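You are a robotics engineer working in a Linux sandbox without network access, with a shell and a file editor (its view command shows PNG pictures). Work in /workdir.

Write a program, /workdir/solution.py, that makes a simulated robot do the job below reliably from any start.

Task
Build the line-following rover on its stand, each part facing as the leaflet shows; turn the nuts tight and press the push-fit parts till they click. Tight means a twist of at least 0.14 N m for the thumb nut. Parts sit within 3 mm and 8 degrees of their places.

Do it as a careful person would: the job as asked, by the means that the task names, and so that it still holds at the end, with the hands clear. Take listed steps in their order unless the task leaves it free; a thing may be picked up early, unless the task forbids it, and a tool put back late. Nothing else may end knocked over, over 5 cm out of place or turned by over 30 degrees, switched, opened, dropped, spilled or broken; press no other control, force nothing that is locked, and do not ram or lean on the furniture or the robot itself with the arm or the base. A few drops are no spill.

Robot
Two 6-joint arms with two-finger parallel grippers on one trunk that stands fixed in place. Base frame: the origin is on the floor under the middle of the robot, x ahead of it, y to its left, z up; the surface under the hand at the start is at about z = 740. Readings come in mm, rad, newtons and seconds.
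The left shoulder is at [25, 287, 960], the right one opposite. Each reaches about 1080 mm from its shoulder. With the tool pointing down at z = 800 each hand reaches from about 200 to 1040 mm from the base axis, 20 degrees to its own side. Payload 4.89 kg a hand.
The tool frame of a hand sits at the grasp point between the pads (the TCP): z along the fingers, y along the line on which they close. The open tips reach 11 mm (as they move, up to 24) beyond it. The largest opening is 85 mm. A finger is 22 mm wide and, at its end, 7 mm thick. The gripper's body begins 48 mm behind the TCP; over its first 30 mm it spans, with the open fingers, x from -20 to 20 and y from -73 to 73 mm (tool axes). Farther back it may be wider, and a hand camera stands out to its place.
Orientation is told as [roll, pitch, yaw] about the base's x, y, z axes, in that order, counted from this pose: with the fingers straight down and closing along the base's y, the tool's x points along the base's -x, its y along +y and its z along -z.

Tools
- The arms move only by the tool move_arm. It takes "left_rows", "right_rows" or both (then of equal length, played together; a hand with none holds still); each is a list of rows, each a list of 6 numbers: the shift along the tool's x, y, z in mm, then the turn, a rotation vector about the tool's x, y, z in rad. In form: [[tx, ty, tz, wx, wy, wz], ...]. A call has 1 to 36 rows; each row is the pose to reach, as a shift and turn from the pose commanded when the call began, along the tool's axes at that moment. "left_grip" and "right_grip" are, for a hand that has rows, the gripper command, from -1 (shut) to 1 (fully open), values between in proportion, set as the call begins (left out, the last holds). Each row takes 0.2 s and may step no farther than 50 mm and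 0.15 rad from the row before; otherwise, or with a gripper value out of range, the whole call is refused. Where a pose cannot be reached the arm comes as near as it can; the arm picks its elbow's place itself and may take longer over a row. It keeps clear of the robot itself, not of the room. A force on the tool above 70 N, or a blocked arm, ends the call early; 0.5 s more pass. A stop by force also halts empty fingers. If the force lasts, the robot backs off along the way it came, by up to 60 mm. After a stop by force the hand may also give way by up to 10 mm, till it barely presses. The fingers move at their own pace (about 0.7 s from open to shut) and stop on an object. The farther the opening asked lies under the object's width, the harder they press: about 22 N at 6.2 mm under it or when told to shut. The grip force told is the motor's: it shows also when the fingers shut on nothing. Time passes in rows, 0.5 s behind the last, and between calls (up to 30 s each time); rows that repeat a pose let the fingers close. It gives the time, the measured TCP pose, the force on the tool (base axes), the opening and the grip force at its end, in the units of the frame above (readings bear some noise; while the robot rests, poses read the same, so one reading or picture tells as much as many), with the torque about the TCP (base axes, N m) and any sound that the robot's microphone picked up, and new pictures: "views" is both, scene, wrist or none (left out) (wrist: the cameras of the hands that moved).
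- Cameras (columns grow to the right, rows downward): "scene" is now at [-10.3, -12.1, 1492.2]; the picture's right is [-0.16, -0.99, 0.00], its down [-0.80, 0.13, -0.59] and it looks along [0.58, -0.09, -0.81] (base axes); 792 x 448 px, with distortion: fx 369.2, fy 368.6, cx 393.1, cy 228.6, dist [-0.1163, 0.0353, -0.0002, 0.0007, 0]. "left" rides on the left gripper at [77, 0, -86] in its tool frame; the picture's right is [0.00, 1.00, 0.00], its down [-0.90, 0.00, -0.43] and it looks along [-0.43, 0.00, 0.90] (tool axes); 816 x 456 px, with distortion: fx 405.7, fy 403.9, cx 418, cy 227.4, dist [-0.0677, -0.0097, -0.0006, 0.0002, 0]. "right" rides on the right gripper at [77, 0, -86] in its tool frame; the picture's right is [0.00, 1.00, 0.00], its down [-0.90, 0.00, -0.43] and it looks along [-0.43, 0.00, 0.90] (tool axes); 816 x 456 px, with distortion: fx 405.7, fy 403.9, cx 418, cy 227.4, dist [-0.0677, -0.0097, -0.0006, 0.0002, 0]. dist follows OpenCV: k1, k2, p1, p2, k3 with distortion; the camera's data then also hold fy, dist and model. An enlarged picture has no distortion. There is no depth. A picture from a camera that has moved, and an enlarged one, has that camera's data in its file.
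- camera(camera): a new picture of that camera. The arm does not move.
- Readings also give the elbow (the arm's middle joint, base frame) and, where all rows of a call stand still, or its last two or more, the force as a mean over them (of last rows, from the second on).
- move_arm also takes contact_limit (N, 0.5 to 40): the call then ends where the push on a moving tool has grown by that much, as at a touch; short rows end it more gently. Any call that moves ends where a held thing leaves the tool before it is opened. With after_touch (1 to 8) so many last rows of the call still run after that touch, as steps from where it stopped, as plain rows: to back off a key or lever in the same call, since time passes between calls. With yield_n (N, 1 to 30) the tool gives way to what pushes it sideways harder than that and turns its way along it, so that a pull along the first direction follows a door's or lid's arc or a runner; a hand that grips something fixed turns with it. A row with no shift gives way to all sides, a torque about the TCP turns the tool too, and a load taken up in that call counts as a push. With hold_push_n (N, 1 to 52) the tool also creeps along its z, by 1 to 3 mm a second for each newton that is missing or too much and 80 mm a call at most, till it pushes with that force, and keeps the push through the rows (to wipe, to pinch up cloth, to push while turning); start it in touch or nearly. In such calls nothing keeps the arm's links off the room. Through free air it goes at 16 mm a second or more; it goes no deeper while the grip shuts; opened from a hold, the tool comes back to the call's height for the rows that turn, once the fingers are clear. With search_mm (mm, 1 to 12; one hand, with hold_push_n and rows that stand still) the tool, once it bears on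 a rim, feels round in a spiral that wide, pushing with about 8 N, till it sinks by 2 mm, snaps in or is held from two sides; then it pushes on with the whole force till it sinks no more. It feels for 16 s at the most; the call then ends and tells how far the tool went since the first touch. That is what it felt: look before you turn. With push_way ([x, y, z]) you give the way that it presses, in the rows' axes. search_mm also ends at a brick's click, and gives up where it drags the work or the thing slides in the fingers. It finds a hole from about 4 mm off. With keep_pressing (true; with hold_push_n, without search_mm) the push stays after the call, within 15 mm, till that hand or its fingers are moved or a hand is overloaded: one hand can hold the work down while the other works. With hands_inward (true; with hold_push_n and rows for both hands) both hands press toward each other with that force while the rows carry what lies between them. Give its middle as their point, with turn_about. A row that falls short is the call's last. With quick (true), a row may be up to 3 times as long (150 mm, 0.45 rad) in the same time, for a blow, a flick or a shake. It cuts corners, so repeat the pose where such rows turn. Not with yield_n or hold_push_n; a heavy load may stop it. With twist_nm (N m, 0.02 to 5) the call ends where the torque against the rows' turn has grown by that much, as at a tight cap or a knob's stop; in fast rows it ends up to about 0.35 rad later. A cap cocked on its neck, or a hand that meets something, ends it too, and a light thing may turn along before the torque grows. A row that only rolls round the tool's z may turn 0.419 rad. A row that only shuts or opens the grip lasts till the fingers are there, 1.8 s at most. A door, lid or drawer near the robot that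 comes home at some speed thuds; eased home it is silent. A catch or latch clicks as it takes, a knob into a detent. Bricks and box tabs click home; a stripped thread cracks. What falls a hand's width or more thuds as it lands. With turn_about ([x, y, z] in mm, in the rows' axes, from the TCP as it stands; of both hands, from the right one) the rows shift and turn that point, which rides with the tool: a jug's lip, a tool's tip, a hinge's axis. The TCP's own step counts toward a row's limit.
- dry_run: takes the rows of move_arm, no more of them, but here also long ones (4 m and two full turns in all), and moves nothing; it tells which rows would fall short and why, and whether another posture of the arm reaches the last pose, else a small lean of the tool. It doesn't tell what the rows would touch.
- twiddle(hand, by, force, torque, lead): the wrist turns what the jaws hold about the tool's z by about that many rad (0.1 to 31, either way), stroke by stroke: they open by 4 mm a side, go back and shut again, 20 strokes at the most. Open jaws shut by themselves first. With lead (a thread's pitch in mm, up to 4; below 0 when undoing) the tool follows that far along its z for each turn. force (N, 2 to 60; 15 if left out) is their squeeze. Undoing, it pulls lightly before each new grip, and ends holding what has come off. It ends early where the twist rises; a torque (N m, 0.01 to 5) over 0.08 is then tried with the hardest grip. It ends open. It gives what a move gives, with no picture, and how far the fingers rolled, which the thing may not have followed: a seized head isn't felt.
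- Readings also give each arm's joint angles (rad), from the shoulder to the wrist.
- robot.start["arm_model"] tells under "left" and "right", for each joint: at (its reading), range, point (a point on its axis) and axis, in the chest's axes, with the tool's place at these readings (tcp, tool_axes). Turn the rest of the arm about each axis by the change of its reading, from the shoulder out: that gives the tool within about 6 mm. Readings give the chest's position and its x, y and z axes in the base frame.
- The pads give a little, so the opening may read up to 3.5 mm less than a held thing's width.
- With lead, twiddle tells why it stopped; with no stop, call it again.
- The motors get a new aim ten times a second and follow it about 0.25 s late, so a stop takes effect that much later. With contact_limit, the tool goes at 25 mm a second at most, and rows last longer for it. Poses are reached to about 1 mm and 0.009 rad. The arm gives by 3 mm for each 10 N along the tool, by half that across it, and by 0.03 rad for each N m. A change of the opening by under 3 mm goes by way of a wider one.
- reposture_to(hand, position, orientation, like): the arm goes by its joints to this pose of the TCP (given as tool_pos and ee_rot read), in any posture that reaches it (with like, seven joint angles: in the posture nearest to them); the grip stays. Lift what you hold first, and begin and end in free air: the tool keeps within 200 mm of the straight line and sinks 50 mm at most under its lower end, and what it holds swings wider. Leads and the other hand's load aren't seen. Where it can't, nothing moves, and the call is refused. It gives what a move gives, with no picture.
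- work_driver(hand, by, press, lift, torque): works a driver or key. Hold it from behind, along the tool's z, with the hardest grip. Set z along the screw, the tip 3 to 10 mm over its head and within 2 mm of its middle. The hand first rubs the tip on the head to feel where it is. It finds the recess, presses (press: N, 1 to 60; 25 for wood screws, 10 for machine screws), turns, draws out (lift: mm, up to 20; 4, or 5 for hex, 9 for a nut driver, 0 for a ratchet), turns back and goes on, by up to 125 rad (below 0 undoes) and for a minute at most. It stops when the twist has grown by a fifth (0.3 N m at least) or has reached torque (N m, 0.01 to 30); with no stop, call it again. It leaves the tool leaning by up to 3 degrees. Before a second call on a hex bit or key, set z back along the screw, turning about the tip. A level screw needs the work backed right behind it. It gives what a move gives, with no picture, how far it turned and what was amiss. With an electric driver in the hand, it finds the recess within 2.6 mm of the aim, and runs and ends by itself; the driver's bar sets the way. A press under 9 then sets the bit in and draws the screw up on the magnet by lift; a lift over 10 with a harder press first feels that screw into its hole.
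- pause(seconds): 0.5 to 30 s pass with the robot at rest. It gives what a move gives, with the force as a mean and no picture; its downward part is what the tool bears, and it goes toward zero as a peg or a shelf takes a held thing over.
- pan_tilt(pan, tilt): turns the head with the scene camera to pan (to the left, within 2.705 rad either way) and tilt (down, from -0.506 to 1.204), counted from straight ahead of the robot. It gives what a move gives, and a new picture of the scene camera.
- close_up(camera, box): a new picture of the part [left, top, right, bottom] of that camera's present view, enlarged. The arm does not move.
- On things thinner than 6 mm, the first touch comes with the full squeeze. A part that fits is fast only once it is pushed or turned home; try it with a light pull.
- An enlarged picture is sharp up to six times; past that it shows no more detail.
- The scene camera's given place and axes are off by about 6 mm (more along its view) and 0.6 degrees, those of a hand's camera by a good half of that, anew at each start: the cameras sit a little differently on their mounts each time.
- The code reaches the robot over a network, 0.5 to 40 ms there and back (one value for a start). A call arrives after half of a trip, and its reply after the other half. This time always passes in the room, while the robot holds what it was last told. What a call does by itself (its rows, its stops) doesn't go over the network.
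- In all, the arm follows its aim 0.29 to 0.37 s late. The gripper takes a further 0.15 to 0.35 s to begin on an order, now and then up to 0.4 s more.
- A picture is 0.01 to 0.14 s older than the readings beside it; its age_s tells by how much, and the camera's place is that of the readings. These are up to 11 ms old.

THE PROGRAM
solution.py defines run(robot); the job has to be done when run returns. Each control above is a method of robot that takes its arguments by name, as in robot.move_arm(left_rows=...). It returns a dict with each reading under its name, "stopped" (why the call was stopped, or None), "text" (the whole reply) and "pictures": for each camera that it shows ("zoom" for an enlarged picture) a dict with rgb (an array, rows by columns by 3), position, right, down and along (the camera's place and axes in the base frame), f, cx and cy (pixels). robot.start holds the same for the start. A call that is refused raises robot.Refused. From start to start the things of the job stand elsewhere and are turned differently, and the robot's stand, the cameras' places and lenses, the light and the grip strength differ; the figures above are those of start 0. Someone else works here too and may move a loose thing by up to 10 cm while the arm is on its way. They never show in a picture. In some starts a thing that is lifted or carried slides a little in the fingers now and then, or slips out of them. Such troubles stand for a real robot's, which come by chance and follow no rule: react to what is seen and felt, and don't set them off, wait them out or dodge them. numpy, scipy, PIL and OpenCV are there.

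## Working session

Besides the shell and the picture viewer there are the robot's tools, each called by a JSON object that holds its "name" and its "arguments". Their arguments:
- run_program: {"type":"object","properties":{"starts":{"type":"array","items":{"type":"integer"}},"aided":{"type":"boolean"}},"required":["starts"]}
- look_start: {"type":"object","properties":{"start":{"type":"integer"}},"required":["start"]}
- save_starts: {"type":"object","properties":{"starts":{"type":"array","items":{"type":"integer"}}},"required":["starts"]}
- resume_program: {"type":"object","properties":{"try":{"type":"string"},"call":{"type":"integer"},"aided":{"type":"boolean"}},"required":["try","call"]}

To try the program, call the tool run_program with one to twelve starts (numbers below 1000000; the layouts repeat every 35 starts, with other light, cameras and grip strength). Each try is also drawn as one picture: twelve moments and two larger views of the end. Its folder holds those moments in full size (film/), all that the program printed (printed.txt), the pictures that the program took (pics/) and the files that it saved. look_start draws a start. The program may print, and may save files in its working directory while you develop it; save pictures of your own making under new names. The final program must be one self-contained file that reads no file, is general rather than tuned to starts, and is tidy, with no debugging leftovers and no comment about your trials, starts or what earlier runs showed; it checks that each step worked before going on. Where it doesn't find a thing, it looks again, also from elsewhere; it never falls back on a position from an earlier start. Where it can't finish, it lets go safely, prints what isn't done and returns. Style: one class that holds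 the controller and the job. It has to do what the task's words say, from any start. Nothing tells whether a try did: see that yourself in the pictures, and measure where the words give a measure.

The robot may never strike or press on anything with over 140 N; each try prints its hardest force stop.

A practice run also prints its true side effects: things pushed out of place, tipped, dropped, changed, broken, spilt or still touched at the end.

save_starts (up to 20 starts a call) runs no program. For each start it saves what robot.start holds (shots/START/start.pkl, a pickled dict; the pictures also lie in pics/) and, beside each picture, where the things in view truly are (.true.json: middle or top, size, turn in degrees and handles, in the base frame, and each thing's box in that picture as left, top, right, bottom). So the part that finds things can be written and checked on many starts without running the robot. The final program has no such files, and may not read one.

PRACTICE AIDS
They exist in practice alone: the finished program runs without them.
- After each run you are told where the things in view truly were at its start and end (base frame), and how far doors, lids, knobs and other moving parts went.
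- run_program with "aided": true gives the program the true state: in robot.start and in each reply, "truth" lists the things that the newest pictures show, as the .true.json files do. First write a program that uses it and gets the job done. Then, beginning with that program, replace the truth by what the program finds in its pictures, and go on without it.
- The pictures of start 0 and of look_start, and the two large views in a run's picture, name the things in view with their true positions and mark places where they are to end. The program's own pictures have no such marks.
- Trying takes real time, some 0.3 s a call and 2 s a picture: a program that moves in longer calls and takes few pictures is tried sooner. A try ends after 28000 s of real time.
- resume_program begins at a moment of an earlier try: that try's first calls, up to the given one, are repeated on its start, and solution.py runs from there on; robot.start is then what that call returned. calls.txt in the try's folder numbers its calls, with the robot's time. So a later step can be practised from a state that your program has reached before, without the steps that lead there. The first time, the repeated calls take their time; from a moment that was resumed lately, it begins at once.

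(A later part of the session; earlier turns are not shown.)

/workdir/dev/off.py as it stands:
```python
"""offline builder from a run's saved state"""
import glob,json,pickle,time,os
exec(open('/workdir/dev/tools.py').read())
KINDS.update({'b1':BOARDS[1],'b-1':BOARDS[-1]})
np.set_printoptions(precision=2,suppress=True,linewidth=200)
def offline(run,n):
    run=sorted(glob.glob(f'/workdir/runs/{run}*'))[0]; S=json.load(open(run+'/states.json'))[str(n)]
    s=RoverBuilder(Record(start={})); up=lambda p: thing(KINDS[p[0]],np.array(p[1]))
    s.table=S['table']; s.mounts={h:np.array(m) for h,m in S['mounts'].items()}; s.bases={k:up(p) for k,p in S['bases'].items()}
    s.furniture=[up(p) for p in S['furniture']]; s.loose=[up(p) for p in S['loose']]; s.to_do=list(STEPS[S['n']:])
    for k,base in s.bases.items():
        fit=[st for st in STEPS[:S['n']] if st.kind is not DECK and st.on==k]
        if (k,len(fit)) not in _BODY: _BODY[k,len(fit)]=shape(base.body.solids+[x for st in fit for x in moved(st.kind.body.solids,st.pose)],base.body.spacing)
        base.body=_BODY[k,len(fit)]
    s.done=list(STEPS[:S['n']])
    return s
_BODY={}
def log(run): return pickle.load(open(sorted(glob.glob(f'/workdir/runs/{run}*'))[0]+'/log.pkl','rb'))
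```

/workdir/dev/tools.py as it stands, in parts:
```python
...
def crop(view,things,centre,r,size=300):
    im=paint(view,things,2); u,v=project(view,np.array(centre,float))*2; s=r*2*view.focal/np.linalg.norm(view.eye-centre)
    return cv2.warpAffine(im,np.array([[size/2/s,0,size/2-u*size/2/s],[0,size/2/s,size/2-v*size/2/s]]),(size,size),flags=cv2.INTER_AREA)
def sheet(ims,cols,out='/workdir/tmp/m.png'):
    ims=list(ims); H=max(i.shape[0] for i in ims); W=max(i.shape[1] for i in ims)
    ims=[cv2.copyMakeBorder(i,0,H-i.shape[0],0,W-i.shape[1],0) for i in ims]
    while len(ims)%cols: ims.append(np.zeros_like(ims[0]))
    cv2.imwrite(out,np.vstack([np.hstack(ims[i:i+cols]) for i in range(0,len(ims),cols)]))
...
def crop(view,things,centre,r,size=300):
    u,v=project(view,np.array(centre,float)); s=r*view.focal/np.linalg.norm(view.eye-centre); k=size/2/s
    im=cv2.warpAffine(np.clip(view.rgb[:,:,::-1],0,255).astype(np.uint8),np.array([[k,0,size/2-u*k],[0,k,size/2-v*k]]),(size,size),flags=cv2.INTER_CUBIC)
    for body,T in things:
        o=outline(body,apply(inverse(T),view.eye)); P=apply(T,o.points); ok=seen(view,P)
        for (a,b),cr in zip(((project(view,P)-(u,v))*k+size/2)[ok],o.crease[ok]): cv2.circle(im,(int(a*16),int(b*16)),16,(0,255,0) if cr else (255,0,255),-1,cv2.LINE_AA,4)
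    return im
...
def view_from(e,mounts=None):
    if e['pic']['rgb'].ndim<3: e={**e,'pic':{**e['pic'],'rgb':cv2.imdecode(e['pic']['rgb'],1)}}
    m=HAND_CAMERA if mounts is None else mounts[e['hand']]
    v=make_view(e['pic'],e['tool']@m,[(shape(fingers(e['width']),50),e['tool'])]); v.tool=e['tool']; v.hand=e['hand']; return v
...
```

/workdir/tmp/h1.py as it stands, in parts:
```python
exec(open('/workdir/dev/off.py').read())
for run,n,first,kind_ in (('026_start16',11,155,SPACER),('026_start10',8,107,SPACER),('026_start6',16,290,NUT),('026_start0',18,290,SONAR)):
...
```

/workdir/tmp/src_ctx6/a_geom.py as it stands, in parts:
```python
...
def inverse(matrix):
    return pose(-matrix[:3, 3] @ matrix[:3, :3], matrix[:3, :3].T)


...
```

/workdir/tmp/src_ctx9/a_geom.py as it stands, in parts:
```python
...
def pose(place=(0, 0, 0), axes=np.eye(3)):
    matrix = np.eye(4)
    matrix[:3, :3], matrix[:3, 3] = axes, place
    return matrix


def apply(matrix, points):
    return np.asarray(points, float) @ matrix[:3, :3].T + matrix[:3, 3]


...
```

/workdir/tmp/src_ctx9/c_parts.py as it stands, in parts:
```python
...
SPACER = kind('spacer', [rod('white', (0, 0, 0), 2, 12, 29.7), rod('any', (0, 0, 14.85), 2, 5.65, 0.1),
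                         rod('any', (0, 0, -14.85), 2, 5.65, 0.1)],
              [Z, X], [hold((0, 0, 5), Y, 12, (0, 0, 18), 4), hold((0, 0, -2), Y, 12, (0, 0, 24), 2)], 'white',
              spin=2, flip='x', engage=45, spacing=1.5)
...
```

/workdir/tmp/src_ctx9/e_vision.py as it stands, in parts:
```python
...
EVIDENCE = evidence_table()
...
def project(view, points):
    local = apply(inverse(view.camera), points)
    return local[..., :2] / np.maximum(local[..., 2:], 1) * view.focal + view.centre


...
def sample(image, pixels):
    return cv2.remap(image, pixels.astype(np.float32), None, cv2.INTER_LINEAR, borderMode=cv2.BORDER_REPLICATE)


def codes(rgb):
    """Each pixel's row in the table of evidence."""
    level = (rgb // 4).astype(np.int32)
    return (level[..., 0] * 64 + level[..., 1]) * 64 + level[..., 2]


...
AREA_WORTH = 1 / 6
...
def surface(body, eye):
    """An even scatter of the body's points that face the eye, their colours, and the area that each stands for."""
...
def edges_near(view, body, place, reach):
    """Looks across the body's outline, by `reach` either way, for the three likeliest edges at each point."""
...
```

```bash
cd /workdir; head -1 runs/028_start29/trace.txt | cut -c1-400; awk '/== 11/,/== 12/' runs/028_start29/trace.txt | cut -c1-230 | head -70
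```

```text
[ 646s c73] chassis [735.  -10.1 772.3] z[ 0. -0.  1.] x[ 1. -0.  0.] [('left', array([-5.66, -2.97,  3.33,  0.16,  0.34,  0.17])), ('right', array([-0.48, -1.74, -3.68, -0.07,  0.12, -0.11]))] missing {'cell': 1} weak [('thumb nut', np.float64(0.31)), ('spacer', np.float64(0.31))]
[2173s c837] == 11 spacer
[2185s c846]   places [[786, -131, 752], [734, 107, 752], [781, 107, 752], [746, 77, 772], [716, 12, 798]]
[2228s c854]  locate spacer False [ 789.5 -140.   744.4] z[ 0.01 -1.    0.  ] x[-0.5  -0.    0.87] moved [12.62  1.57] views [259, 260, 261] share -0.04 
[2248s c864]  locate spacer False [741.4  99.7 758. ] z[-1. -0. -0.] x[-0.   -0.17  0.99] moved [12.01  1.57] views [262, 263, 264] share -0.08 
[2248s c864]   follow 3 views (256, 258) doubtful [] missing 1
[2311s c911]   places [[711, 198, 752], [803, 196, 752], [691, 373, 752], [803, 168, 772], [728, 368, 752]]
[2366s c921]  locate spacer False [713.2 178.9 769. ] z[-0.27 -0.33  0.9 ] x[ 0.96 -0.05  0.27] moved [25.76  0.45] views [287, 288, 289] share -0.65 
[2382s c928]  locate spacer False [801.6 177.1 748.1] z[ 0. -1. -0.] x[-0.02 -0.    1.  ] moved [19.37  1.57] views [290, 291, 292] share -0.13 
[2382s c928]   follow 22 views (265, 286) doubtful [] missing 1
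[2447s c975]   places [[583, 356, 752], [583, -377, 752], [583, 111, 752], [788, -377, 752], [553, -12, 752]]
[2472s c980]  locate spacer True [554.4  -6.9 754.6] z[ 0. -0.  1.] x[ 0.99 -0.1  -0.  ] moved [0.71 0.01] views [315, 316] share 0.2 
[2521s c989]  locate spacer False [594.8 371.7 750.3] z[-1.  0.  0.] x[ 0.   -0.31  0.95] moved [19.77  1.57] views [317, 318, 319] share -0.22 
[2539s c999]  locate spacer False [ 590.2 -379.2  743.8] z[-1. -0.  0.] x[0.   0.32 0.95] moved [11.4   1.57] views [320, 321, 322] share -0.09 
[2539s c999]   follow 22 views (293, 314) doubtful [(array([554.,  -7., 755.]), np.float64(0.2))] missing 1
[2604s c1047]   places [[783, -374, 752], [553, -9, 752], [783, 113, 752], [581, -374, 752], [558, 331, 772]]
[2632s c1054]  locate spacer True [554.8  -6.9 754.5] z[-0.  0.  1.] x[ 0.99 -0.14  0.01] moved [1.24 0.01] views [345, 346, 347] share 0.21 
[2668s c1061]  locate spacer False [ 789.6 -369.9  744.7] z[ 0. -1. -0.] x[-0.01 -0.    1.  ] moved [10.84  1.57] views [348, 349, 350] share -0.12 
[2668s c1061]   follow 22 views (323, 344) doubtful [(array([555.,  -7., 755.]), np.float64(0.21))] missing 1
[2668s c1061]  HUNT spacer [757.86 -59.06 787.85] missing 0 [('[554.8  -6.9 754.5] z[-0.  0.  1.] x[ 0.99 -0.14  0.01]', np.float64(0.21), '')]
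[2684s c1068]  locate spacer False [554.6  -7.  754.6] z[-0.  0.  1.] x[ 0.99 -0.16  0.  ] moved [0.24 0.  ] views [351, 352, 353] share 0.18 
[2694s c1075]   places [[553, -11, 752], [585, -129, 752], [400, -177, 772], [585, 106, 752], [721, 146, 752]]
[2725s c1082]  locate spacer False [ 732.1 -160.8  761.6] z[-1. -0. -0.] x[-0.    0.15  0.99] moved [11.18  1.53] views [357, 358, 359] share -0.09 
[2757s c1087]  locate spacer True [554.4  -7.2 754.4] z[0.   0.01 1.  ] x[ 0.99 -0.15 -0.  ] moved [4.8  0.01] views [360, 361] share 0.31 
[2780s c1095]  locate spacer False [ 590.9 -130.8  744.1] z[-1. -0.  0.] x[ 0.   -0.3   0.95] moved [10.18  1.57] views [362, 363, 364] share -0.14 
[2780s c1095]   follow 3 views (354, 356) doubtful [] missing 1
[2844s c1143]   places [[708, 198, 752], [803, 196, 752], [691, 373, 752], [803, 166, 772], [1191, 368, 772]]
[2904s c1153]  locate spacer False [713.6 181.3 772.1] z[-0.18 -0.35  0.92] x[0.98 0.04 0.21] moved [26.67  0.41] views [387, 388, 389] share -0.66 
[2919s c1160]  locate spacer False [801.6 179.5 747.8] z[ 0.   -1.   -0.01] x[ 0.01 -0.01  1.  ] moved [17.1   1.56] views [390, 391, 392] share -0.16 
[2919s c1160]   follow 22 views (365, 386) doubtful [] missing 1
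[2981s c1207]   places [[583, 356, 752], [788, -377, 752], [583, -377, 752], [583, 111, 752], [788, 111, 752]]
[3048s c1217]  locate spacer False [592.8 371.6 750.7] z[-1. -0. -0.] x[-0.   -0.32  0.95] moved [18.48  1.57] views [415, 416, 417] share -0.12 
[3069s c1227]  locate spacer False [ 780.1 -379.2  743.9] z[-1.  0.  0.] x[ 0.   -0.56  0.83] moved [11.89  1.57] views [418, 419, 420] share -0.08 
[3069s c1227]   follow 22 views (393, 414) doubtful [] missing 1
[3136s c1275]   places [[783, -374, 752], [553, -9, 752], [783, 113, 752], [581, -374, 752], [581, 111, 752]]
[3198s c1282]  locate spacer False [ 789.5 -369.5  744.6] z[-0.   -1.    0.01] x[0.01 0.01 1.  ] moved [11.02  1.57] views [443, 444, 445] share -0.1 
[3207s c1287]  locate spacer True [554.5  -6.9 754.8] z[0.   0.01 1.  ] x[ 1.   -0.07 -0.  ] moved [3.54 0.01] views [446, 447] share 0.26 
[3207s c1287]   follow 22 views (421, 442) doubtful [] missing 1
[3207s c1287]  HUNT spacer [554.56  -6.97 754.6 ] missing 1 []
[3217s c1294]   places [[786, -131, 752], [734, 107, 752], [779, 104, 772], [639, 92, 752], [716, 12, 798]]
[3277s c1302]  locate spacer False [ 789.6 -140.5  744.2] z[ 0. -1. -0.] x[ 0.03 -0.    1.  ] moved [13.07  1.57] views [451, 452, 453] share -0.06 
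[3299s c1312]  locate spacer False [739.7  98.1 745.7] z[-1.   -0.    0.01] x[0.   0.59 0.8 ] moved [12.58  1.57] views [454, 455, 456] share -0.23 
[3299s c1312]   follow 3 views (448, 450) doubtful [] missing 1
[3356s c1358]   places [[708, 198, 752], [803, 196, 752], [691, 373, 752], [801, 166, 772], [913, -555, 772]]
[3409s c1368]  locate spacer False [718.5 180.8 772.5] z[ 0.   -0.27  0.96] x[1.   0.01 0.  ] moved [28.72  0.27] views [479, 480, 481] share -0.7 
[3425s c1375]  locate spacer False [801.7 175.7 747.8] z[ 0. -1.  0.] x[0.04 0.   1.  ] moved [20.74  1.57] views [482, 483, 484] share -0.19 
[3425s c1375]   follow 22 views (457, 478) doubtful [] missing 1
[3487s c1422]   places [[583, 356, 752], [788, -377, 752], [583, -377, 752], [583, 111, 752], [553, -9, 752]]
[3510s c1429]  locate spacer False [554.7  -6.9 754.6] z[-0.  0.  1.] x[ 0.9  -0.43  0.  ] moved [1.1  0.01] views [507, 508, 509] share 0.16 
[3538s c1436]  locate spacer True [675.   42.  771.7] z[-0.98  0.   -0.18] x[-0.17  0.16  0.97] moved [18.02  0.12] views [510, 511] share 0.43 
[3570s c1443]  locate spacer False [593.3 361.  756.8] z[-1. -0.  0.] x[0.   0.15 0.99] moved [12.2   1.57] views [512, 513, 514] share -0.1 
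[3588s c1453]  locate spacer False [ 780.1 -379.1  744. ] z[-1.    0.01  0.01] x[0.02 0.58 0.82] moved [11.82  1.56] views [515, 516, 517] share -0.16 
[3588s c1453]   follow 22 views (485, 506) doubtful [] missing 1
[3654s c1501]   places [[783, -374, 752], [553, -9, 752], [578, -377, 752], [783, 113, 752], [581, 111, 752]]
[3681s c1508]  locate spacer False [554.7  -7.  754.6] z[-0. -0.  1.] x[ 0.99 -0.11  0.  ] moved [0.98 0.01] views [540, 541, 542] share 0.17 
[3721s c1515]  locate spacer False [ 779.8 -379.2  744.9] z[-1.   -0.01 -0.  ] x[-0.    0.29  0.96] moved [9.65 1.57] views [543, 544, 545] share -0.08 
[3721s c1515]   follow 22 views (518, 539) doubtful [] missing 1
[3721s c1515]  HUNT spacer [757.86 -59.06 787.85] missing 1 []
[3721s c1515] STEP FAILED
[3721s c1515] == 12 deck
```

View /workdir/runs/028_start29/film.png

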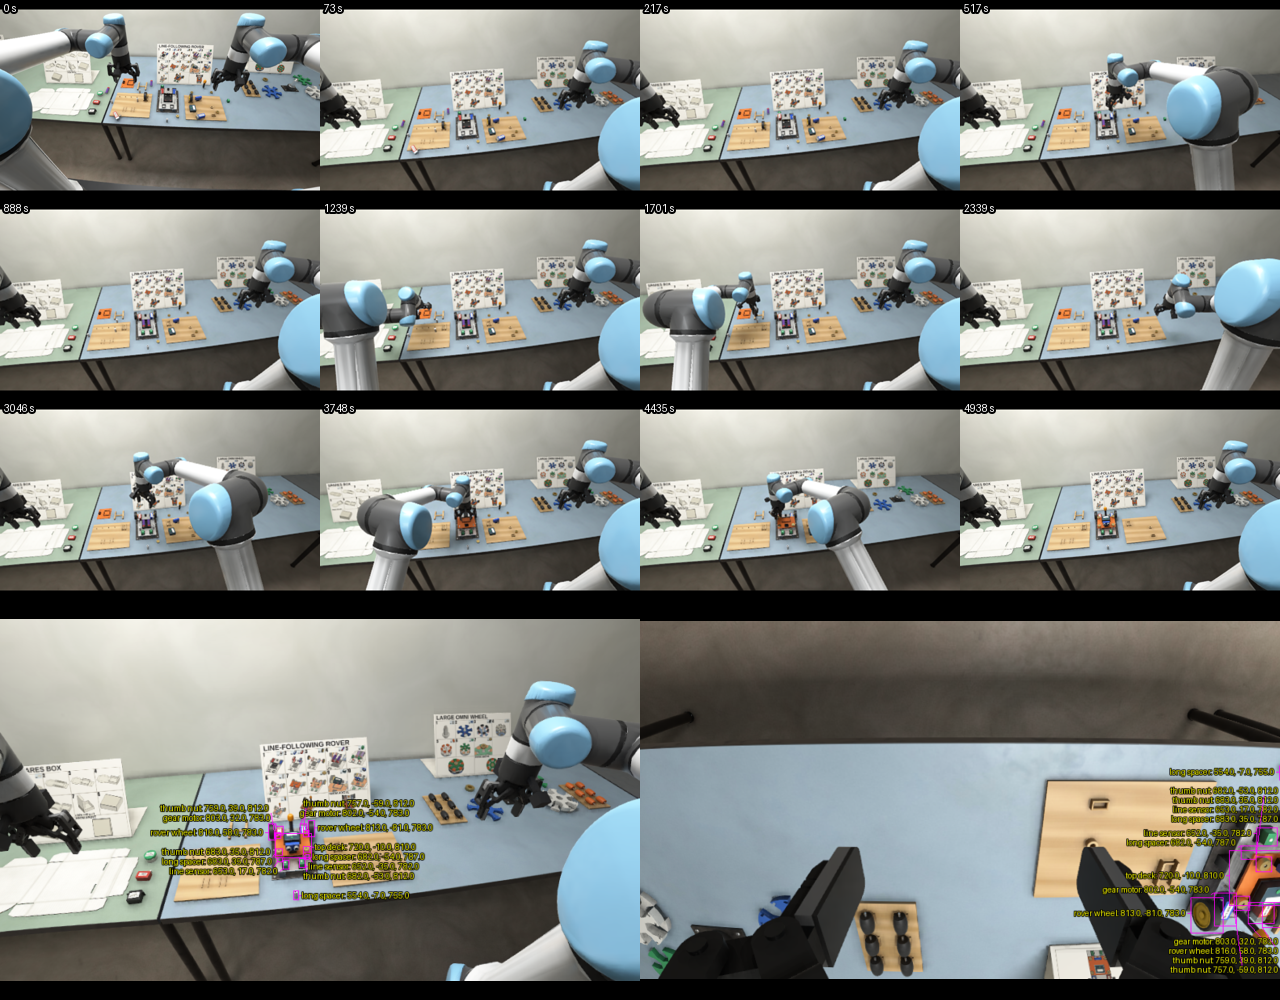

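```bash
cd /workdir && grep -n "locate spacer" runs/028_start29/trace.txt | head -8 | cut -c1-200; cat > tmp/v1.py <<'EOF'
exec(open('/workdir/dev/off.py').read())
L=log('028_start29'); ims=[]; P=pose((554.6,-6.9,754.7))
def parts(body,place,view,slack=0.35):
    e=edges_near(view,body,place,3*slack); near=np.exp(-0.5*e.found**2/(slack**2+e.grain**2))
    oe=(2*np.minimum(e.worth*near,0.8).max(1)-0.6)@e.length
    pts,col,area=surface(body,apply(inverse(place),view.eye)); pts=apply(place,pts); px=sample(view.rgb,project(view,pts)[None])[0]
    return f"edge {oe/e.length.sum():.2f} ({e.length.sum():.0f}) face {EVIDENCE[codes(px),col].mean():.2f} ({len(pts)*area*AREA_WORTH:.0f}) rgb {np.median(px,0)}"
for n in (315,316,351,352,353,360,361,507,508,509):
    v=view_from(L['log'][n],L['mounts']); ims+=[crop(v,[],P[:3,3],28,240)]
    print(n,parts(SPACER.body,P,v))
sheet(ims,5)
EOF
python tmp/v1.py
```

```text
91:[1399s c481]  locate spacer False [554.7  -7.  754.5] z[-0.    0.01  1.  ] x[ 0.93 -0.36  0.01] moved [1.43 0.01] views [136, 137, 138] share 0.19 
93:[1459s c495]  locate spacer False [ 738.7 -169.1  759.2] z[-1.   -0.01  0.01] x[0.   0.29 0.96] moved [16.03  1.52] views [142, 143, 144] share -0.06 
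94:[1500s c503]  locate spacer False [ 741.4 -160.9  758.1] z[-1. -0. -0.] x[-0.    0.58  0.81] moved [17.98  1.52] views [145, 146, 147] share -0.1 
95:[1520s c510]  locate spacer True [554.6  -6.9 754.7] z[ 0. -0.  1.] x[ 0.99 -0.12 -0.  ] moved [5.22 0.  ] views [148, 149, 150] share 0.2 
96:[1537s c517]  locate spacer False [ 381.2 -191.   755.9] z[-0.15  0.12  0.98] x[0.99 0.01 0.15] moved [25.84  0.2 ] views [151, 152, 153] share -0.36 
99:[1664s c574]  locate spacer False [969.3 273.5 739.7] z[ 0.   -1.   -0.01] x[ 0.03 -0.01  1.  ] moved [19.15  1.57] views [176, 177, 178] share -0.1 
100:[1677s c580]  locate spacer False [970.8 304.8 737.1] z[ 0.   -1.   -0.01] x[-0.   -0.01  1.  ] moved [24.28  1.56] views [179, 180, 181] share 0.03 
103:[1806s c636]  locate spacer False [783.   29.8 803.5] z[-0.04 -0.39  0.92] x[ 1.   -0.02  0.03] moved [35.96  1.47] views [204, 205, 206] share -0.09 
315 edge 0.33 (79) face -0.06 (42) rgb [111. 122. 128.]
316 edge 0.26 (79) face -0.02 (43) rgb [109.  116.5 119. ]
351 edge 0.32 (78) face -0.08 (42) rgb [120. 134. 139.]
352 edge 0.23 (79) face -0.02 (43) rgb [114. 122. 126.]
353 edge 0.36 (95) face -0.03 (61) rgb [116.  126.5 130. ]
360 edge 0.51 (77) face 0.21 (41) rgb [132.5 143.  146. ]
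361 edge 0.19 (79) face -0.05 (43) rgb [107. 114. 120.]
507 edge 0.19 (78) face -0.09 (42) rgb [110. 123. 127.]
508 edge 0.26 (79) face -0.03 (43) rgb [113.  123.5 127. ]
509 edge 0.35 (95) face -0.03 (64) rgb [114. 125. 128.]
```

View /workdir/tmp/m.png

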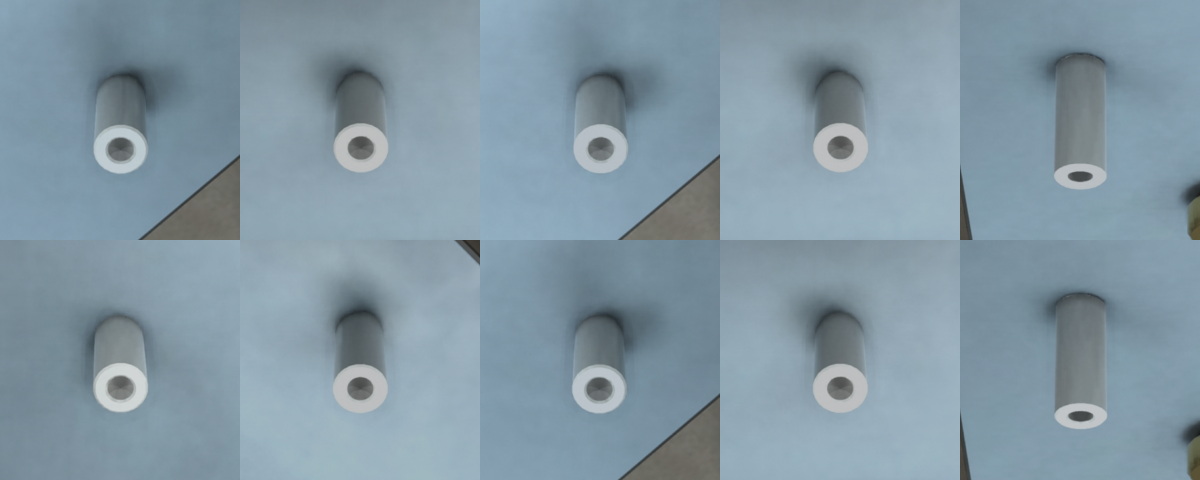

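```bash
cd /workdir && for k in "spacer" "thumb nut"; do for r in True False; do echo "$k $r:"; grep -h "locate $k $r" runs/028_*/trace.txt runs/027*/trace.txt | sed 's/.*share \([-0-9.]*\).*/\1/' | sort -n | tr '\n' ' '; echo; done; done; echo others; grep -h "locate " runs/028_*/trace.txt | grep -v "spacer\|thumb" | sed 's/.*locate \([a-z ]*\) \(True\|False\).*share \([-0-9.]*\).*/\3 \1 \2/' | sort -n | head -14 | tr '\n' ';'; echo; for s in 20 21 22 23 24 25 26 27 28 29; do echo "-- $s $(head -1 runs/028_start$s/trace.txt | sed 's/.*missing/missing/' | cut -c1-150)"; grep -n "FAILED\|LOST\|HUNT\|AWKWARD\|ASIDE\|NOT SEATED\|thud\|pop" runs/028_start$s/trace.txt | cut -c1-190; done; grep -h mem runs/028*/trace.txt | sed 's/.*mem//' | tr '\n' ' '
```

```text
spacer True:
0.2 0.2 0.21 0.21 0.26 0.29 0.31 0.34 0.35 0.35 0.35 0.36 0.37 0.38 0.39 0.4 0.41 0.41 0.42 0.43 0.43 0.43 0.45 0.45 0.46 0.5 0.53 0.56 0.56 0.57 0.58 0.58 0.59 0.59 0.6 0.61 0.61 0.62 0.64 0.64 0.64 0.66 0.66 0.68 0.7 0.7 0.71 0.71 0.74 0.76 
spacer False:
-0.7 -0.66 -0.65 -0.36 -0.23 -0.22 -0.19 -0.16 -0.16 -0.14 -0.14 -0.13 -0.13 -0.12 -0.12 -0.1 -0.1 -0.1 -0.1 -0.09 -0.09 -0.09 -0.08 -0.08 -0.08 -0.08 -0.06 -0.06 -0.04 0.03 0.16 0.17 0.18 0.19 
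thumb nut True:
0.28 0.29 0.35 0.37 0.39 0.4 0.44 0.47 0.49 0.51 0.51 0.52 0.53 0.55 0.55 0.55 0.56 0.56 0.58 0.58 0.6 0.6 0.6 0.61 0.61 0.63 0.63 0.68 0.68 0.68 0.68 0.68 0.69 0.69 0.69 0.69 0.7 0.7 0.7 0.71 0.73 0.75 0.76 0.77 0.78 
thumb nut False:
-0.68 -0.67 -0.3 -0.13 
others
-0.68 line sensor False;-0.6 sonar False;-0.59 cell False;-0.49 deck False;-0.45 controller False;-0.45 deck False;-0.24 deck False;0.38 controller True;0.42 deck True;0.47 controller True;0.49 controller True;0.5 controller True;0.51 controller True;0.54 line sensor True;
-- 20 missing {} weak []
-- 21 missing {} weak []
-- 22 missing {} weak []
98:[1379s c468]   TRAVEL FAILED right [532.5  94.8 866. ] z[-0.   -0.01 -1.  ] x[-0.01  1.   -0.01] from [524.3  23.4 825. ] z[-0.   -0.01 -1.  ] x[-0.47  0.88 -0.01]
99:[1380s c469]  LOST spacer [523.8  23.8 799.6] z[0. 0. 1.] x[ 0.47 -0.88 -0.  ]
103:[1416s c486]  HUNT spacer [523.81  23.83 799.55] missing 0 [('[511.5 -45.9 762.3] z[ 0. -0.  1.] x[ 0.91 -0.41 -0.  ]', np.float64(0.59), '')]
-- 23 missing {} weak [('spacer', np.float64(0.34))]
99:[1348s c512]  RELAY AWKWARD left w 12 open 19 cost 1.8 take z [ 0.69 -0.19 -0.7 ] goal [700.  133.2 781.1] z[ 0.5   0.5  -0.71] x[0.5  0.5  0.71] spare 76
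-- 24 missing {} weak [('thumb nut', np.float64(0.31))]
15:[ 696s c111]  TAKE FAILED w 29.2 False view 37
121:[1710s c644]  HUNT deck [897.96 273.78 774.15] missing 0 [('[1012.8  472.5  745.9] z[0.01 0.02 1.  ] x[ 0.38 -0.93  0.02]', np.float64(0.76), '')]
189:[2820s c957]  TAKE FAILED w 57.2 False view 211
194:[2863s c976]  HUNT sonar [ 660.79 -274.14  769.86] missing 0 [('[ 574.7 -271.4  764.9] z[-0.01 -0.    1.  ] x[-0.15 -0.99 -0.  ]', np.float64(0.69), '')]
-- 25 missing {} weak [('controller', np.float64(0.33))]
-- 26 missing {} weak [('thumb nut', np.float64(0.24))]
53:[1001s c266]   DRAWN ASIDE [3.1 3.4 1.8]
82:[1202s c392]  TAKE FAILED w 28.9 False view 78
87:[1255s c411]  HUNT line sensor [ 694.7  -387.88  761.91] missing 0 [('[ 672.9 -333.2  750. ] z[ 0.   -0.01  1.  ] x[0.22 0.98 0.01]', np.float64(0.83), '')]
-- 27 missing {} weak []
48:[ 999s c219]  RELAY AWKWARD left w 64.65 open 77.65 cost 1.1 take z [ 0.02 -0.5  -0.87] goal [ 614.9 -237.4  774.9] z[ 0. -0. -1.] x[ 0.  1. -0.] spare 145
50:[1015s c225]   DRAWN ASIDE [3.1 3.  1. ]
131:[1792s c667]  RELAY AWKWARD right w 21 open 34 cost 0.4 take z [-0.05  0.23 -0.97] goal [613.3  90.1 782.6] z[ 0.18  0.18 -0.97] x[-0.68 -0.68 -0.26] spare 248
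-- 28 missing {} weak [('thumb nut', np.float64(0.33))]
185:[2801s c910]  HUNT controller [ 778.99 -249.88  780.46] missing 0 [('[ 783.  -289.8  750.1] z[-0.01 -0.    1.  ] x[ 0.03 -1.   -0.  ]', np.float64(0.6), '')]
-- 29 missing {'cell': 1} weak [('thumb nut', np.float64(0.31)), ('spacer', np.float64(0.31))]
57:[1122s c307]  HUNT cell [727.63 -26.05 783.45] missing 0 [('[813.5 449.1 748.5] z[ 0.01 -0.44  0.9 ] x[-1.    0.    0.01]', np.float64(0.74), '')]
60:[1141s c320]  TAKE FAILED w 30.6 False view 90
65:[1183s c340]  HUNT cell [804.84 421.53 779.31] missing 0 [('[911.9 450.6 748.3] z[0.   0.4  0.92] x[-1.   -0.01  0.  ]', np.float64(0.82), '')]
111:[2009s c716]  HUNT spacer [554.67  -6.98 754.46] missing 1 []
153:[2668s c1061]  HUNT spacer [757.86 -59.06 787.85] missing 0 [('[554.8  -6.9 754.5] z[-0.  0.  1.] x[ 0.99 -0.14  0.01]', np.float64(0.21), '')]
172:[3207s c1287]  HUNT spacer [554.56  -6.97 754.6 ] missing 1 []
191:[3721s c1515]  HUNT spacer [757.86 -59.06 787.85] missing 1 []
192:[3721s c1515] STEP FAILED
 286  311  286  313  286  314  286  342  287  415  285  310  286  313  292  318  286  316  286  487 
```

```bash
cd /workdir && sed -n 92,108p runs/028_start22/trace.txt | cut -c1-250; echo; sed -n 10,22p runs/028_start24/trace.txt | cut -c1-250; echo ...; sed -n 115,128p runs/028_start24/trace.txt | cut -c1-250; echo; sed -n 96,112p runs/028_start23/trace.txt | cut -c1-250; echo; sed -n 44,62p runs/028_start27/trace.txt | cut -c1-250
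```

```text
[1343s c452]  seated view 107 [ 0.31 -0.13 -0.07  1.41  0.36 -0.  ] share 0.12 owed 0 base [ 0.2  -0.52 -0.09 -0.28 -0.01 -0.  ]
[1343s c452] == 9 spacer
[1358s c459]  locate spacer True [502.7 -97.3 762.2] z[ 0.01 -0.    1.  ] x[ 0.97 -0.25 -0.01] moved [1.22 0.01] views [108, 109] share 0.6 
[1367s c459]  plan  right w 12 open 25 cost 0.0 take z [-0.01  0.   -1.  ] goal [532.4  95.1 812.9] z[ 0.   -0.01 -1.  ] x[-0.01  1.   -0.01] spare 238
[1376s c466]  take w 12.3 [ 0.79  0.    0.06 -0.23  0.43  0.02] view 110
[1379s c468]    . {} d [524.3  23.4 825. ] F [-0.6, 0.4, -0.9] w 0.0 ['stopped in row 11 (right hand): the held thing left the tool; the commanded pose is now the measured one']
[1379s c468]   TRAVEL FAILED right [532.5  94.8 866. ] z[-0.   -0.01 -1.  ] x[-0.01  1.   -0.01] from [524.3  23.4 825. ] z[-0.   -0.01 -1.  ] x[-0.47  0.88 -0.01]
[1380s c469]  LOST spacer [523.8  23.8 799.6] z[0. 0. 1.] x[ 0.47 -0.88 -0.  ]
[1396s c479]   places [[512, -45, 772], [410, 190, 772], [430, 17, 752], [412, 177, 772], [427, 177, 772]]
[1416s c486]  locate spacer True [511.5 -45.9 762.3] z[ 0. -0.  1.] x[ 0.91 -0.41 -0.  ] moved [0.73 0.01] views [114, 115] share 0.59 
[1416s c486]   follow 3 views (111, 113) doubtful [] missing 0
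[1416s c486]  HUNT spacer [523.81  23.83 799.55] missing 0 [('[511.5 -45.9 762.3] z[ 0. -0.  1.] x[ 0.91 -0.41 -0.  ]', np.float64(0.59), '')]
[1426s c491]  locate spacer True [511.5 -45.8 762.6] z[0.01 0.   1.  ] x[ 0.83 -0.55 -0.01] moved [0.33 0.01] views [116, 117] share 0.61 
[1435s c491]  plan  left w 12 open 25 cost 0.0 take z [-0.01 -0.   -1.  ] goal [532.4  95.1 812.9] z[ 0.   -0.01 -1.  ] x[-0.01  1.   -0.01] spare 255
[1447s c500]  take w 11.2 [ 0.36  0.   -0.06 -0.12  0.08  0.16] view 118
[1454s c503]  aim held [-0.41 -0.   -0.11  0.27 -0.32  0.  ] base [ 0.07  0.51 -0.14  0.24  0.02  0.15] view 119
[1464s c512]    adv 5.5 [-0.5  0.8 46.6] 43.4:-0!touch 43.5:0 42.6:0 41.6:1 [-0.1 -0.1 41.6] F [0.3, -0.2, -0.4] w 11.2

[ 658s c100] mem 287
[ 658s c100] == 1 blue motor
[ 679s c106]  locate blue motor True [ 895.3 -224.9  750.5] z[-0. -0.  1.] x[ 0.98 -0.2   0.  ] moved [0.84 0.02] views [35, 36] share 0.74 
[ 688s c106]  plan  right w 21.6 open 28.6 cost 0.4 take z [ 0.26 -0.05 -0.96] goal [738.6  96.9 807.8] z[ 0.26 -0.   -0.97] x[-0.97  0.   -0.26] spare 137
[ 695s c110]    . {'contact_limit': 5} d [ 876.8 -222.   789.7] F [1.7, 1.0, -0.9] w 29.2 ['touch']
[ 696s c111]  TAKE FAILED w 29.2 False view 37
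[ 708s c116]  locate blue motor True [ 895.2 -225.   751. ] z[0.01 0.   1.  ] x[ 0.98 -0.19 -0.01] moved [0.47 0.01] views [38, 39] share 0.78 
[ 709s c116]  plan  right w 21.6 open 28.6 cost 0.4 take z [ 0.24 -0.05 -0.97] goal [738.6  96.9 807.8] z[ 0.26 -0.   -0.97] x[ 0.97 -0.    0.26] spare 134
[ 717s c122]  take w 20.9 [ 0.25  0.   -0.54 -0.04 -0.04 -0.04] view 40
[ 724s c126]  aim held [-0.06 -0.14 -0.01 -0.1  -0.72 -0.47] base [ 0.06  0.02  0.08 -0.04  0.07  0.11] view 41
[ 729s c132]    adv 5.5 [-0.1  0.2  6.6] 1.8:-1 [0.  0.2 1.8] F [-0.1, -0.6, -0.8] w 20.9
[ 734s c137]    adv 22 [0.  0.2 1.8] 0.8:0!touch 0.6:2 -0.1:3!snap -0.1:4 -0.1:1 [-0.7 -0.9 -0.1] F [-0.9, 0.7, 0.7] w 20.9
[ 739s c141]  seated view 42 [ 0.    0.11  0.16  0.15  0.52 -0.19] share 0.78 owed 0 base [-0.12 -0.75  0.09 -0.11 -0.04 -0.29]
...
[1573s c584]  locate deck False [1029.8  215.   774. ] z[ 0.15 -0.67  0.72] x[ 0.82 -0.33 -0.48] moved [73.55  0.93] views [127, 128, 129] share -0.24 
[1609s c591]  locate deck False [892.3  95.5 826.8] z[0.59 0.4  0.71] x[-0.09 -0.83  0.55] moved [92.48  1.97] views [130, 131, 132] share -0.49 
[1609s c591]   follow 3 views (124, 126) doubtful [] missing 1
[1678s c637]   places [[971, 484, 752], [953, 296, 752], [1083, 349, 752], [1141, 309, 752], [1141, 39, 752]]
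[1710s c644]  locate deck True [1012.8  472.5  745.9] z[0.01 0.02 1.  ] x[ 0.38 -0.93  0.02] moved [16.57  0.14] views [155, 156] share 0.76 
[1710s c644]   follow 22 views (133, 154) doubtful [] missing 0
[1710s c644]  HUNT deck [897.96 273.78 774.15] missing 0 [('[1012.8  472.5  745.9] z[0.01 0.02 1.  ] x[ 0.38 -0.93  0.02]', np.float64(0.76), '')]
[1723s c648]  locate deck True [1012.7  472.4  745.5] z[0.01 0.02 1.  ] x[ 0.38 -0.92  0.02] moved [0.41 0.  ] views [157, 158] share 0.42 
[1725s c648]  plan  left w 15 open 28 cost 1.1 take z [ 0.23  0.08 -0.97] goal [633.9 134.6 834.2] z[-0.    0.26 -0.97] x[ 0.   -0.97 -0.26] spare 43
[1734s c653]  take w 14.4 [ 0.26  0.   -0.01 -0.05 -0.45  0.16] view 159
[1744s c657]  aim held [-0.12  0.11 -0.42  0.13 -0.07 -0.17] base [ 0.54 -0.09 -0.29  0.13  0.02  0.18] view 160
[1748s c660]    adv 5.5 [-0.2 -0.1 17. ] 11.1:-0 [ 0.  -0.1 11.1] F [-0.1, -0.1, -0.2] w 14.4
[1774s c670]    adv 8 [ 0.  -0.1 11.1] -0.8:1!touch -0.8:2 -0.4:3(-2,-0,0) -0.4:5 -0.4:7 -0.4:7 -0.5:9(-1,-1,0) -0.4:3 -0.4:3 -0.7:1 [-0.8 -0.2 -0.7] F [0.3, -0.4, -0.8] w 14.4
[1780s c674]  seated view 161 [-0.46 -0.12 -0.16 -0.07 -0.07 -0.27] share 0.86 owed 0 base [-0.19 -0.02 -0.26  0.11 -0.11 -0.03]

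[1304s c512]  plan NONE
[1306s c512]  plan NONE
[1316s c512]  RELAY NONE
[1348s c512]  RELAY AWKWARD left w 12 open 19 cost 1.8 take z [ 0.69 -0.19 -0.7 ] goal [700.  133.2 781.1] z[ 0.5   0.5  -0.71] x[0.5  0.5  0.71] spare 76
[1364s c522]  take w 11.2 [-0.2   0.    0.43  0.05 -0.1  -0.48] view 110
[1373s c526]    . {'contact_limit': 3} d [699.3 132.7 778.4] F [0.5, 0.1, -0.2] w 11.2 ['touch']
[1375s c528]  put down ('spacer', '[714.6 147.7 763.3] z[-0.01 -0.    1.  ] x[0.71 0.7  0.01]')
[1383s c533]  locate spacer True [714.4 147.4 763.1] z[-0.  0.  1.] x[0.9  0.43 0.  ] moved [0.37 0.01] views [111, 112] share 0.71 
[1390s c533]  plan  left w 12 open 25 cost 0.0 take z [ 0. -0. -1.] goal [808.3  39.2 812.4] z[ 0. -0. -1.] x[-1.    0.01 -0.  ] spare 217
[1398s c539]  take w 11.1 [ 0.21  0.    0.43 -0.22 -0.15 -0.38] view 113
[1405s c542]  aim held [ 0.01 -0.04  0.07  0.26 -0.29  0.  ] base [-0.69  0.15  0.42  0.2  -0.02  0.23] view 114
[1409s c545]    adv 5.5 [-0.2 -0.1 46.9] 43.1:1!touch 42.0:-0 [ 0.6  0.7 42. ] F [0.8, 0.0, -0.1] w 11.1
[1436s c565]    adv 8 [ 0.6  0.7 42. ] 18.1:0!touch 17.5:-0 16.6:0 15.3:-0!touch 14.2:0 14.3:-0 5.1:0!touch 5.1:0 4.1:0 -0.9:-0!touch -0.9:-0 -0.9:-0 -0.9:2 -0.9:3 -0.9:4 -0.9:5 -0.9:6 -0.9:8(-2,1,-0) -0.9:5 -0.9:1 [ 0.6  0.4 -0.9] F [0.0, -0.6, -0.1
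[1440s c569]  seated view 115 [ 0.28 -0.14  0.13 -0.07 -0.79 -0.  ] share 0.24 owed 0 base [-0.38  0.07  0.53  0.08  0.06  0.41]
[1440s c569] == 11 spacer
[1449s c573]  locate spacer True [917.4  71.7 754.6] z[-0. -0.  1.] x[ 1.   -0.07  0.  ] moved [0.06 0.  ] views [116, 117] share 0.39 
[1467s c573]  plan  left w 12 open 25 cost 0.8 take z [ 0.26  0.05 -0.97] goal [800.5 -58.6 817.6] z[ 0.26  0.   -0.97] x[-0.97 -0.   -0.26] spare 56

[ 844s c219]  locate cell True [771.9  30.7 748.9] z[-0.01  0.31  0.95] x[ 1.    0.05 -0.  ] moved [12.51  0.19] views [56, 57] share 0.78 
[ 854s c219]  plan NONE
[ 871s c219]  plan NONE
[ 905s c219]  RELAY NONE
[ 999s c219]  RELAY AWKWARD left w 64.65 open 77.65 cost 1.1 take z [ 0.02 -0.5  -0.87] goal [ 614.9 -237.4  774.9] z[ 0. -0. -1.] x[ 0.  1. -0.] spare 145
[1014s c224]  take w 64.3 [ 0.02  0.   -0.25 -0.12  0.02  0.13] view 58
[1015s c225]   DRAWN ASIDE [3.1 3.  1. ]
[1022s c229]    . {'contact_limit': 3} d [-147.   -78.9  -27.7] F [0.4, 0.1, 0.8] w 64.3 ['touch']
[1024s c231]  put down ('cell', '[ 615.1 -237.5  761.1] z[ 0.   -0.71 -0.71] x[ 1.  0. -0.]')
[1038s c238]  locate cell True [ 615.2 -234.7  756.7] z[ 0.   -0.74 -0.68] x[1. 0. 0.] moved [5.21 0.  ] views [59, 60] share 0.83 
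[1040s c238]  plan  right w 18 open 31 cost 0.0 take z [ 0.  0. -1.] goal [677.6 -42.6 803.1] z[-0.  0. -1.] x[-1. -0.  0.] spare 273
[1050s c248]  take w 17.9 [-0.31  0.    0.93 -0.    0.17 -0.12] view 61
[1056s c251]  aim held [ 0.13 -0.04 -0.48 -0.   -0.08 -0.11] base [ 0.19 -0.03 -0.2  -0.01  0.02 -0.14] view 62
[1062s c257]    adv 5.5 [-0.4 -0.8 15.8] 11.3:-1 [ 0.5 -0.3 11.3] F [0.2, 0.7, -1.4] w 17.9
[1074s c269]    adv 27 [ 0.5 -0.3 11.3] 6.4:0!touch 6.6:2 6.3:4(-3,-1,0) 5.9:6 5.7:8(-1,1,0) 5.2:10(-2,-1,0) 2.7:9(-2,-1,0) 1.4:9 0.3:8!snap 0.3:5(-0,2,0) 0.3:3(0,2,0) 0.1:1(0,2,0) [-0.1 -0.7  0.1] F [0.2, 1.3, -0.7] w 17.9
[1079s c273]  seated view 63 [ 0.15 -0.    0.09  0.   -0.3  -0.41] share 0.9 owed 0 base [-0.27 -0.5   0.14  0.03  0.03  0.19]
[1079s c273] == 5 cell
[1097s c279]  locate cell True [896.9 237.9 748.5] z[0.23 0.09 0.97] x[-0.38  0.92  0.  ] moved [0.6 0. ] views [64, 65] share 0.83 
[1099s c279]  plan  left w 18 open 31 cost 0.0 take z [-0.  0. -1.] goal [677.7 -77.1 803. ] z[-0.  0. -1.] x[-1.   -0.01  0.  ] spare 69
```

```bash
cd /workdir && sed -n 108,115p runs/028_start24/trace.txt | cut -c1-250; cat > tmp/v2.py <<'EOF'
exec(open('/workdir/dev/off.py').read())
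L=log('028_start24'); ims=[]
P=np.array([950,390,750.])
for n,e in enumerate(L['log'][:135]):
    cam=e['tool']@L['mounts'][e['hand']]; loc=apply(inverse(cam),P); px=loc[:2]/loc[2]*e['pic']['f']+(e['pic']['cx'],e['pic']['cy'])
    if loc[2]>0 and 60<px[0]<756 and 30<px[1]<426:
        v=view_from(e,L['mounts']); im=crop(v,[],P,190,240); cv2.putText(im,f"{n} s{e['step']}",(4,16),0,0.55,(0,0,255),2); ims.append(im)
print(len(ims)); sheet(ims[:15],5)
EOF
python tmp/v2.py
```

```text
[1440s c541]  aim held [-0.21  0.05 -0.07 -0.13 -0.16  0.  ] base [-0.38 -0.02 -0.12 -0.24  0.2  -0.33] view 119
[1445s c547]    adv 5.5 [-0.   0.2 46.8] 42.0:0 [ 0.4 -0.  42. ] F [0.1, 0.9, 0.4] w 12.0
[1461s c558]    adv 8 [ 0.4 -0.  42. ] -1.2:1!touch -1.2:2 -1.2:3 -1.3:4(2,0,-0) -1.3:6(-1,-2,0) -1.3:7 -1.3:9(-2,1,0) -1.3:4(-1,-1,0) -1.3:3 -1.1:1(0,-2,0) [ 0.8  0.8 -1.1] F [0.5, -1.4, 0.8] w 12.0
[1465s c562]  seated view 120 [-0.3   0.4  -0.14  0.12 -1.06  0.  ] share 0.37 owed 0 base [ 0.12  0.34  0.22 -0.14 -0.02 -0.03]
[1465s c562] == 12 deck
[1489s c569]  locate deck False [898.  273.8 774.1] z[ 0.53 -0.35  0.77] x[ 0.84  0.28 -0.46] moved [51.61  1.57] views [121, 122, 123] share -0.45 
[1501s c576]   places [[966, 245, 752], [839, 104, 752], [1041, 412, 752], [894, 282, 752]]
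[1573s c584]  locate deck False [1029.8  215.   774. ] z[ 0.15 -0.67  0.72] x[ 0.82 -0.33 -0.48] moved [73.55  0.93] views [127, 128, 129] share -0.24 
24
```

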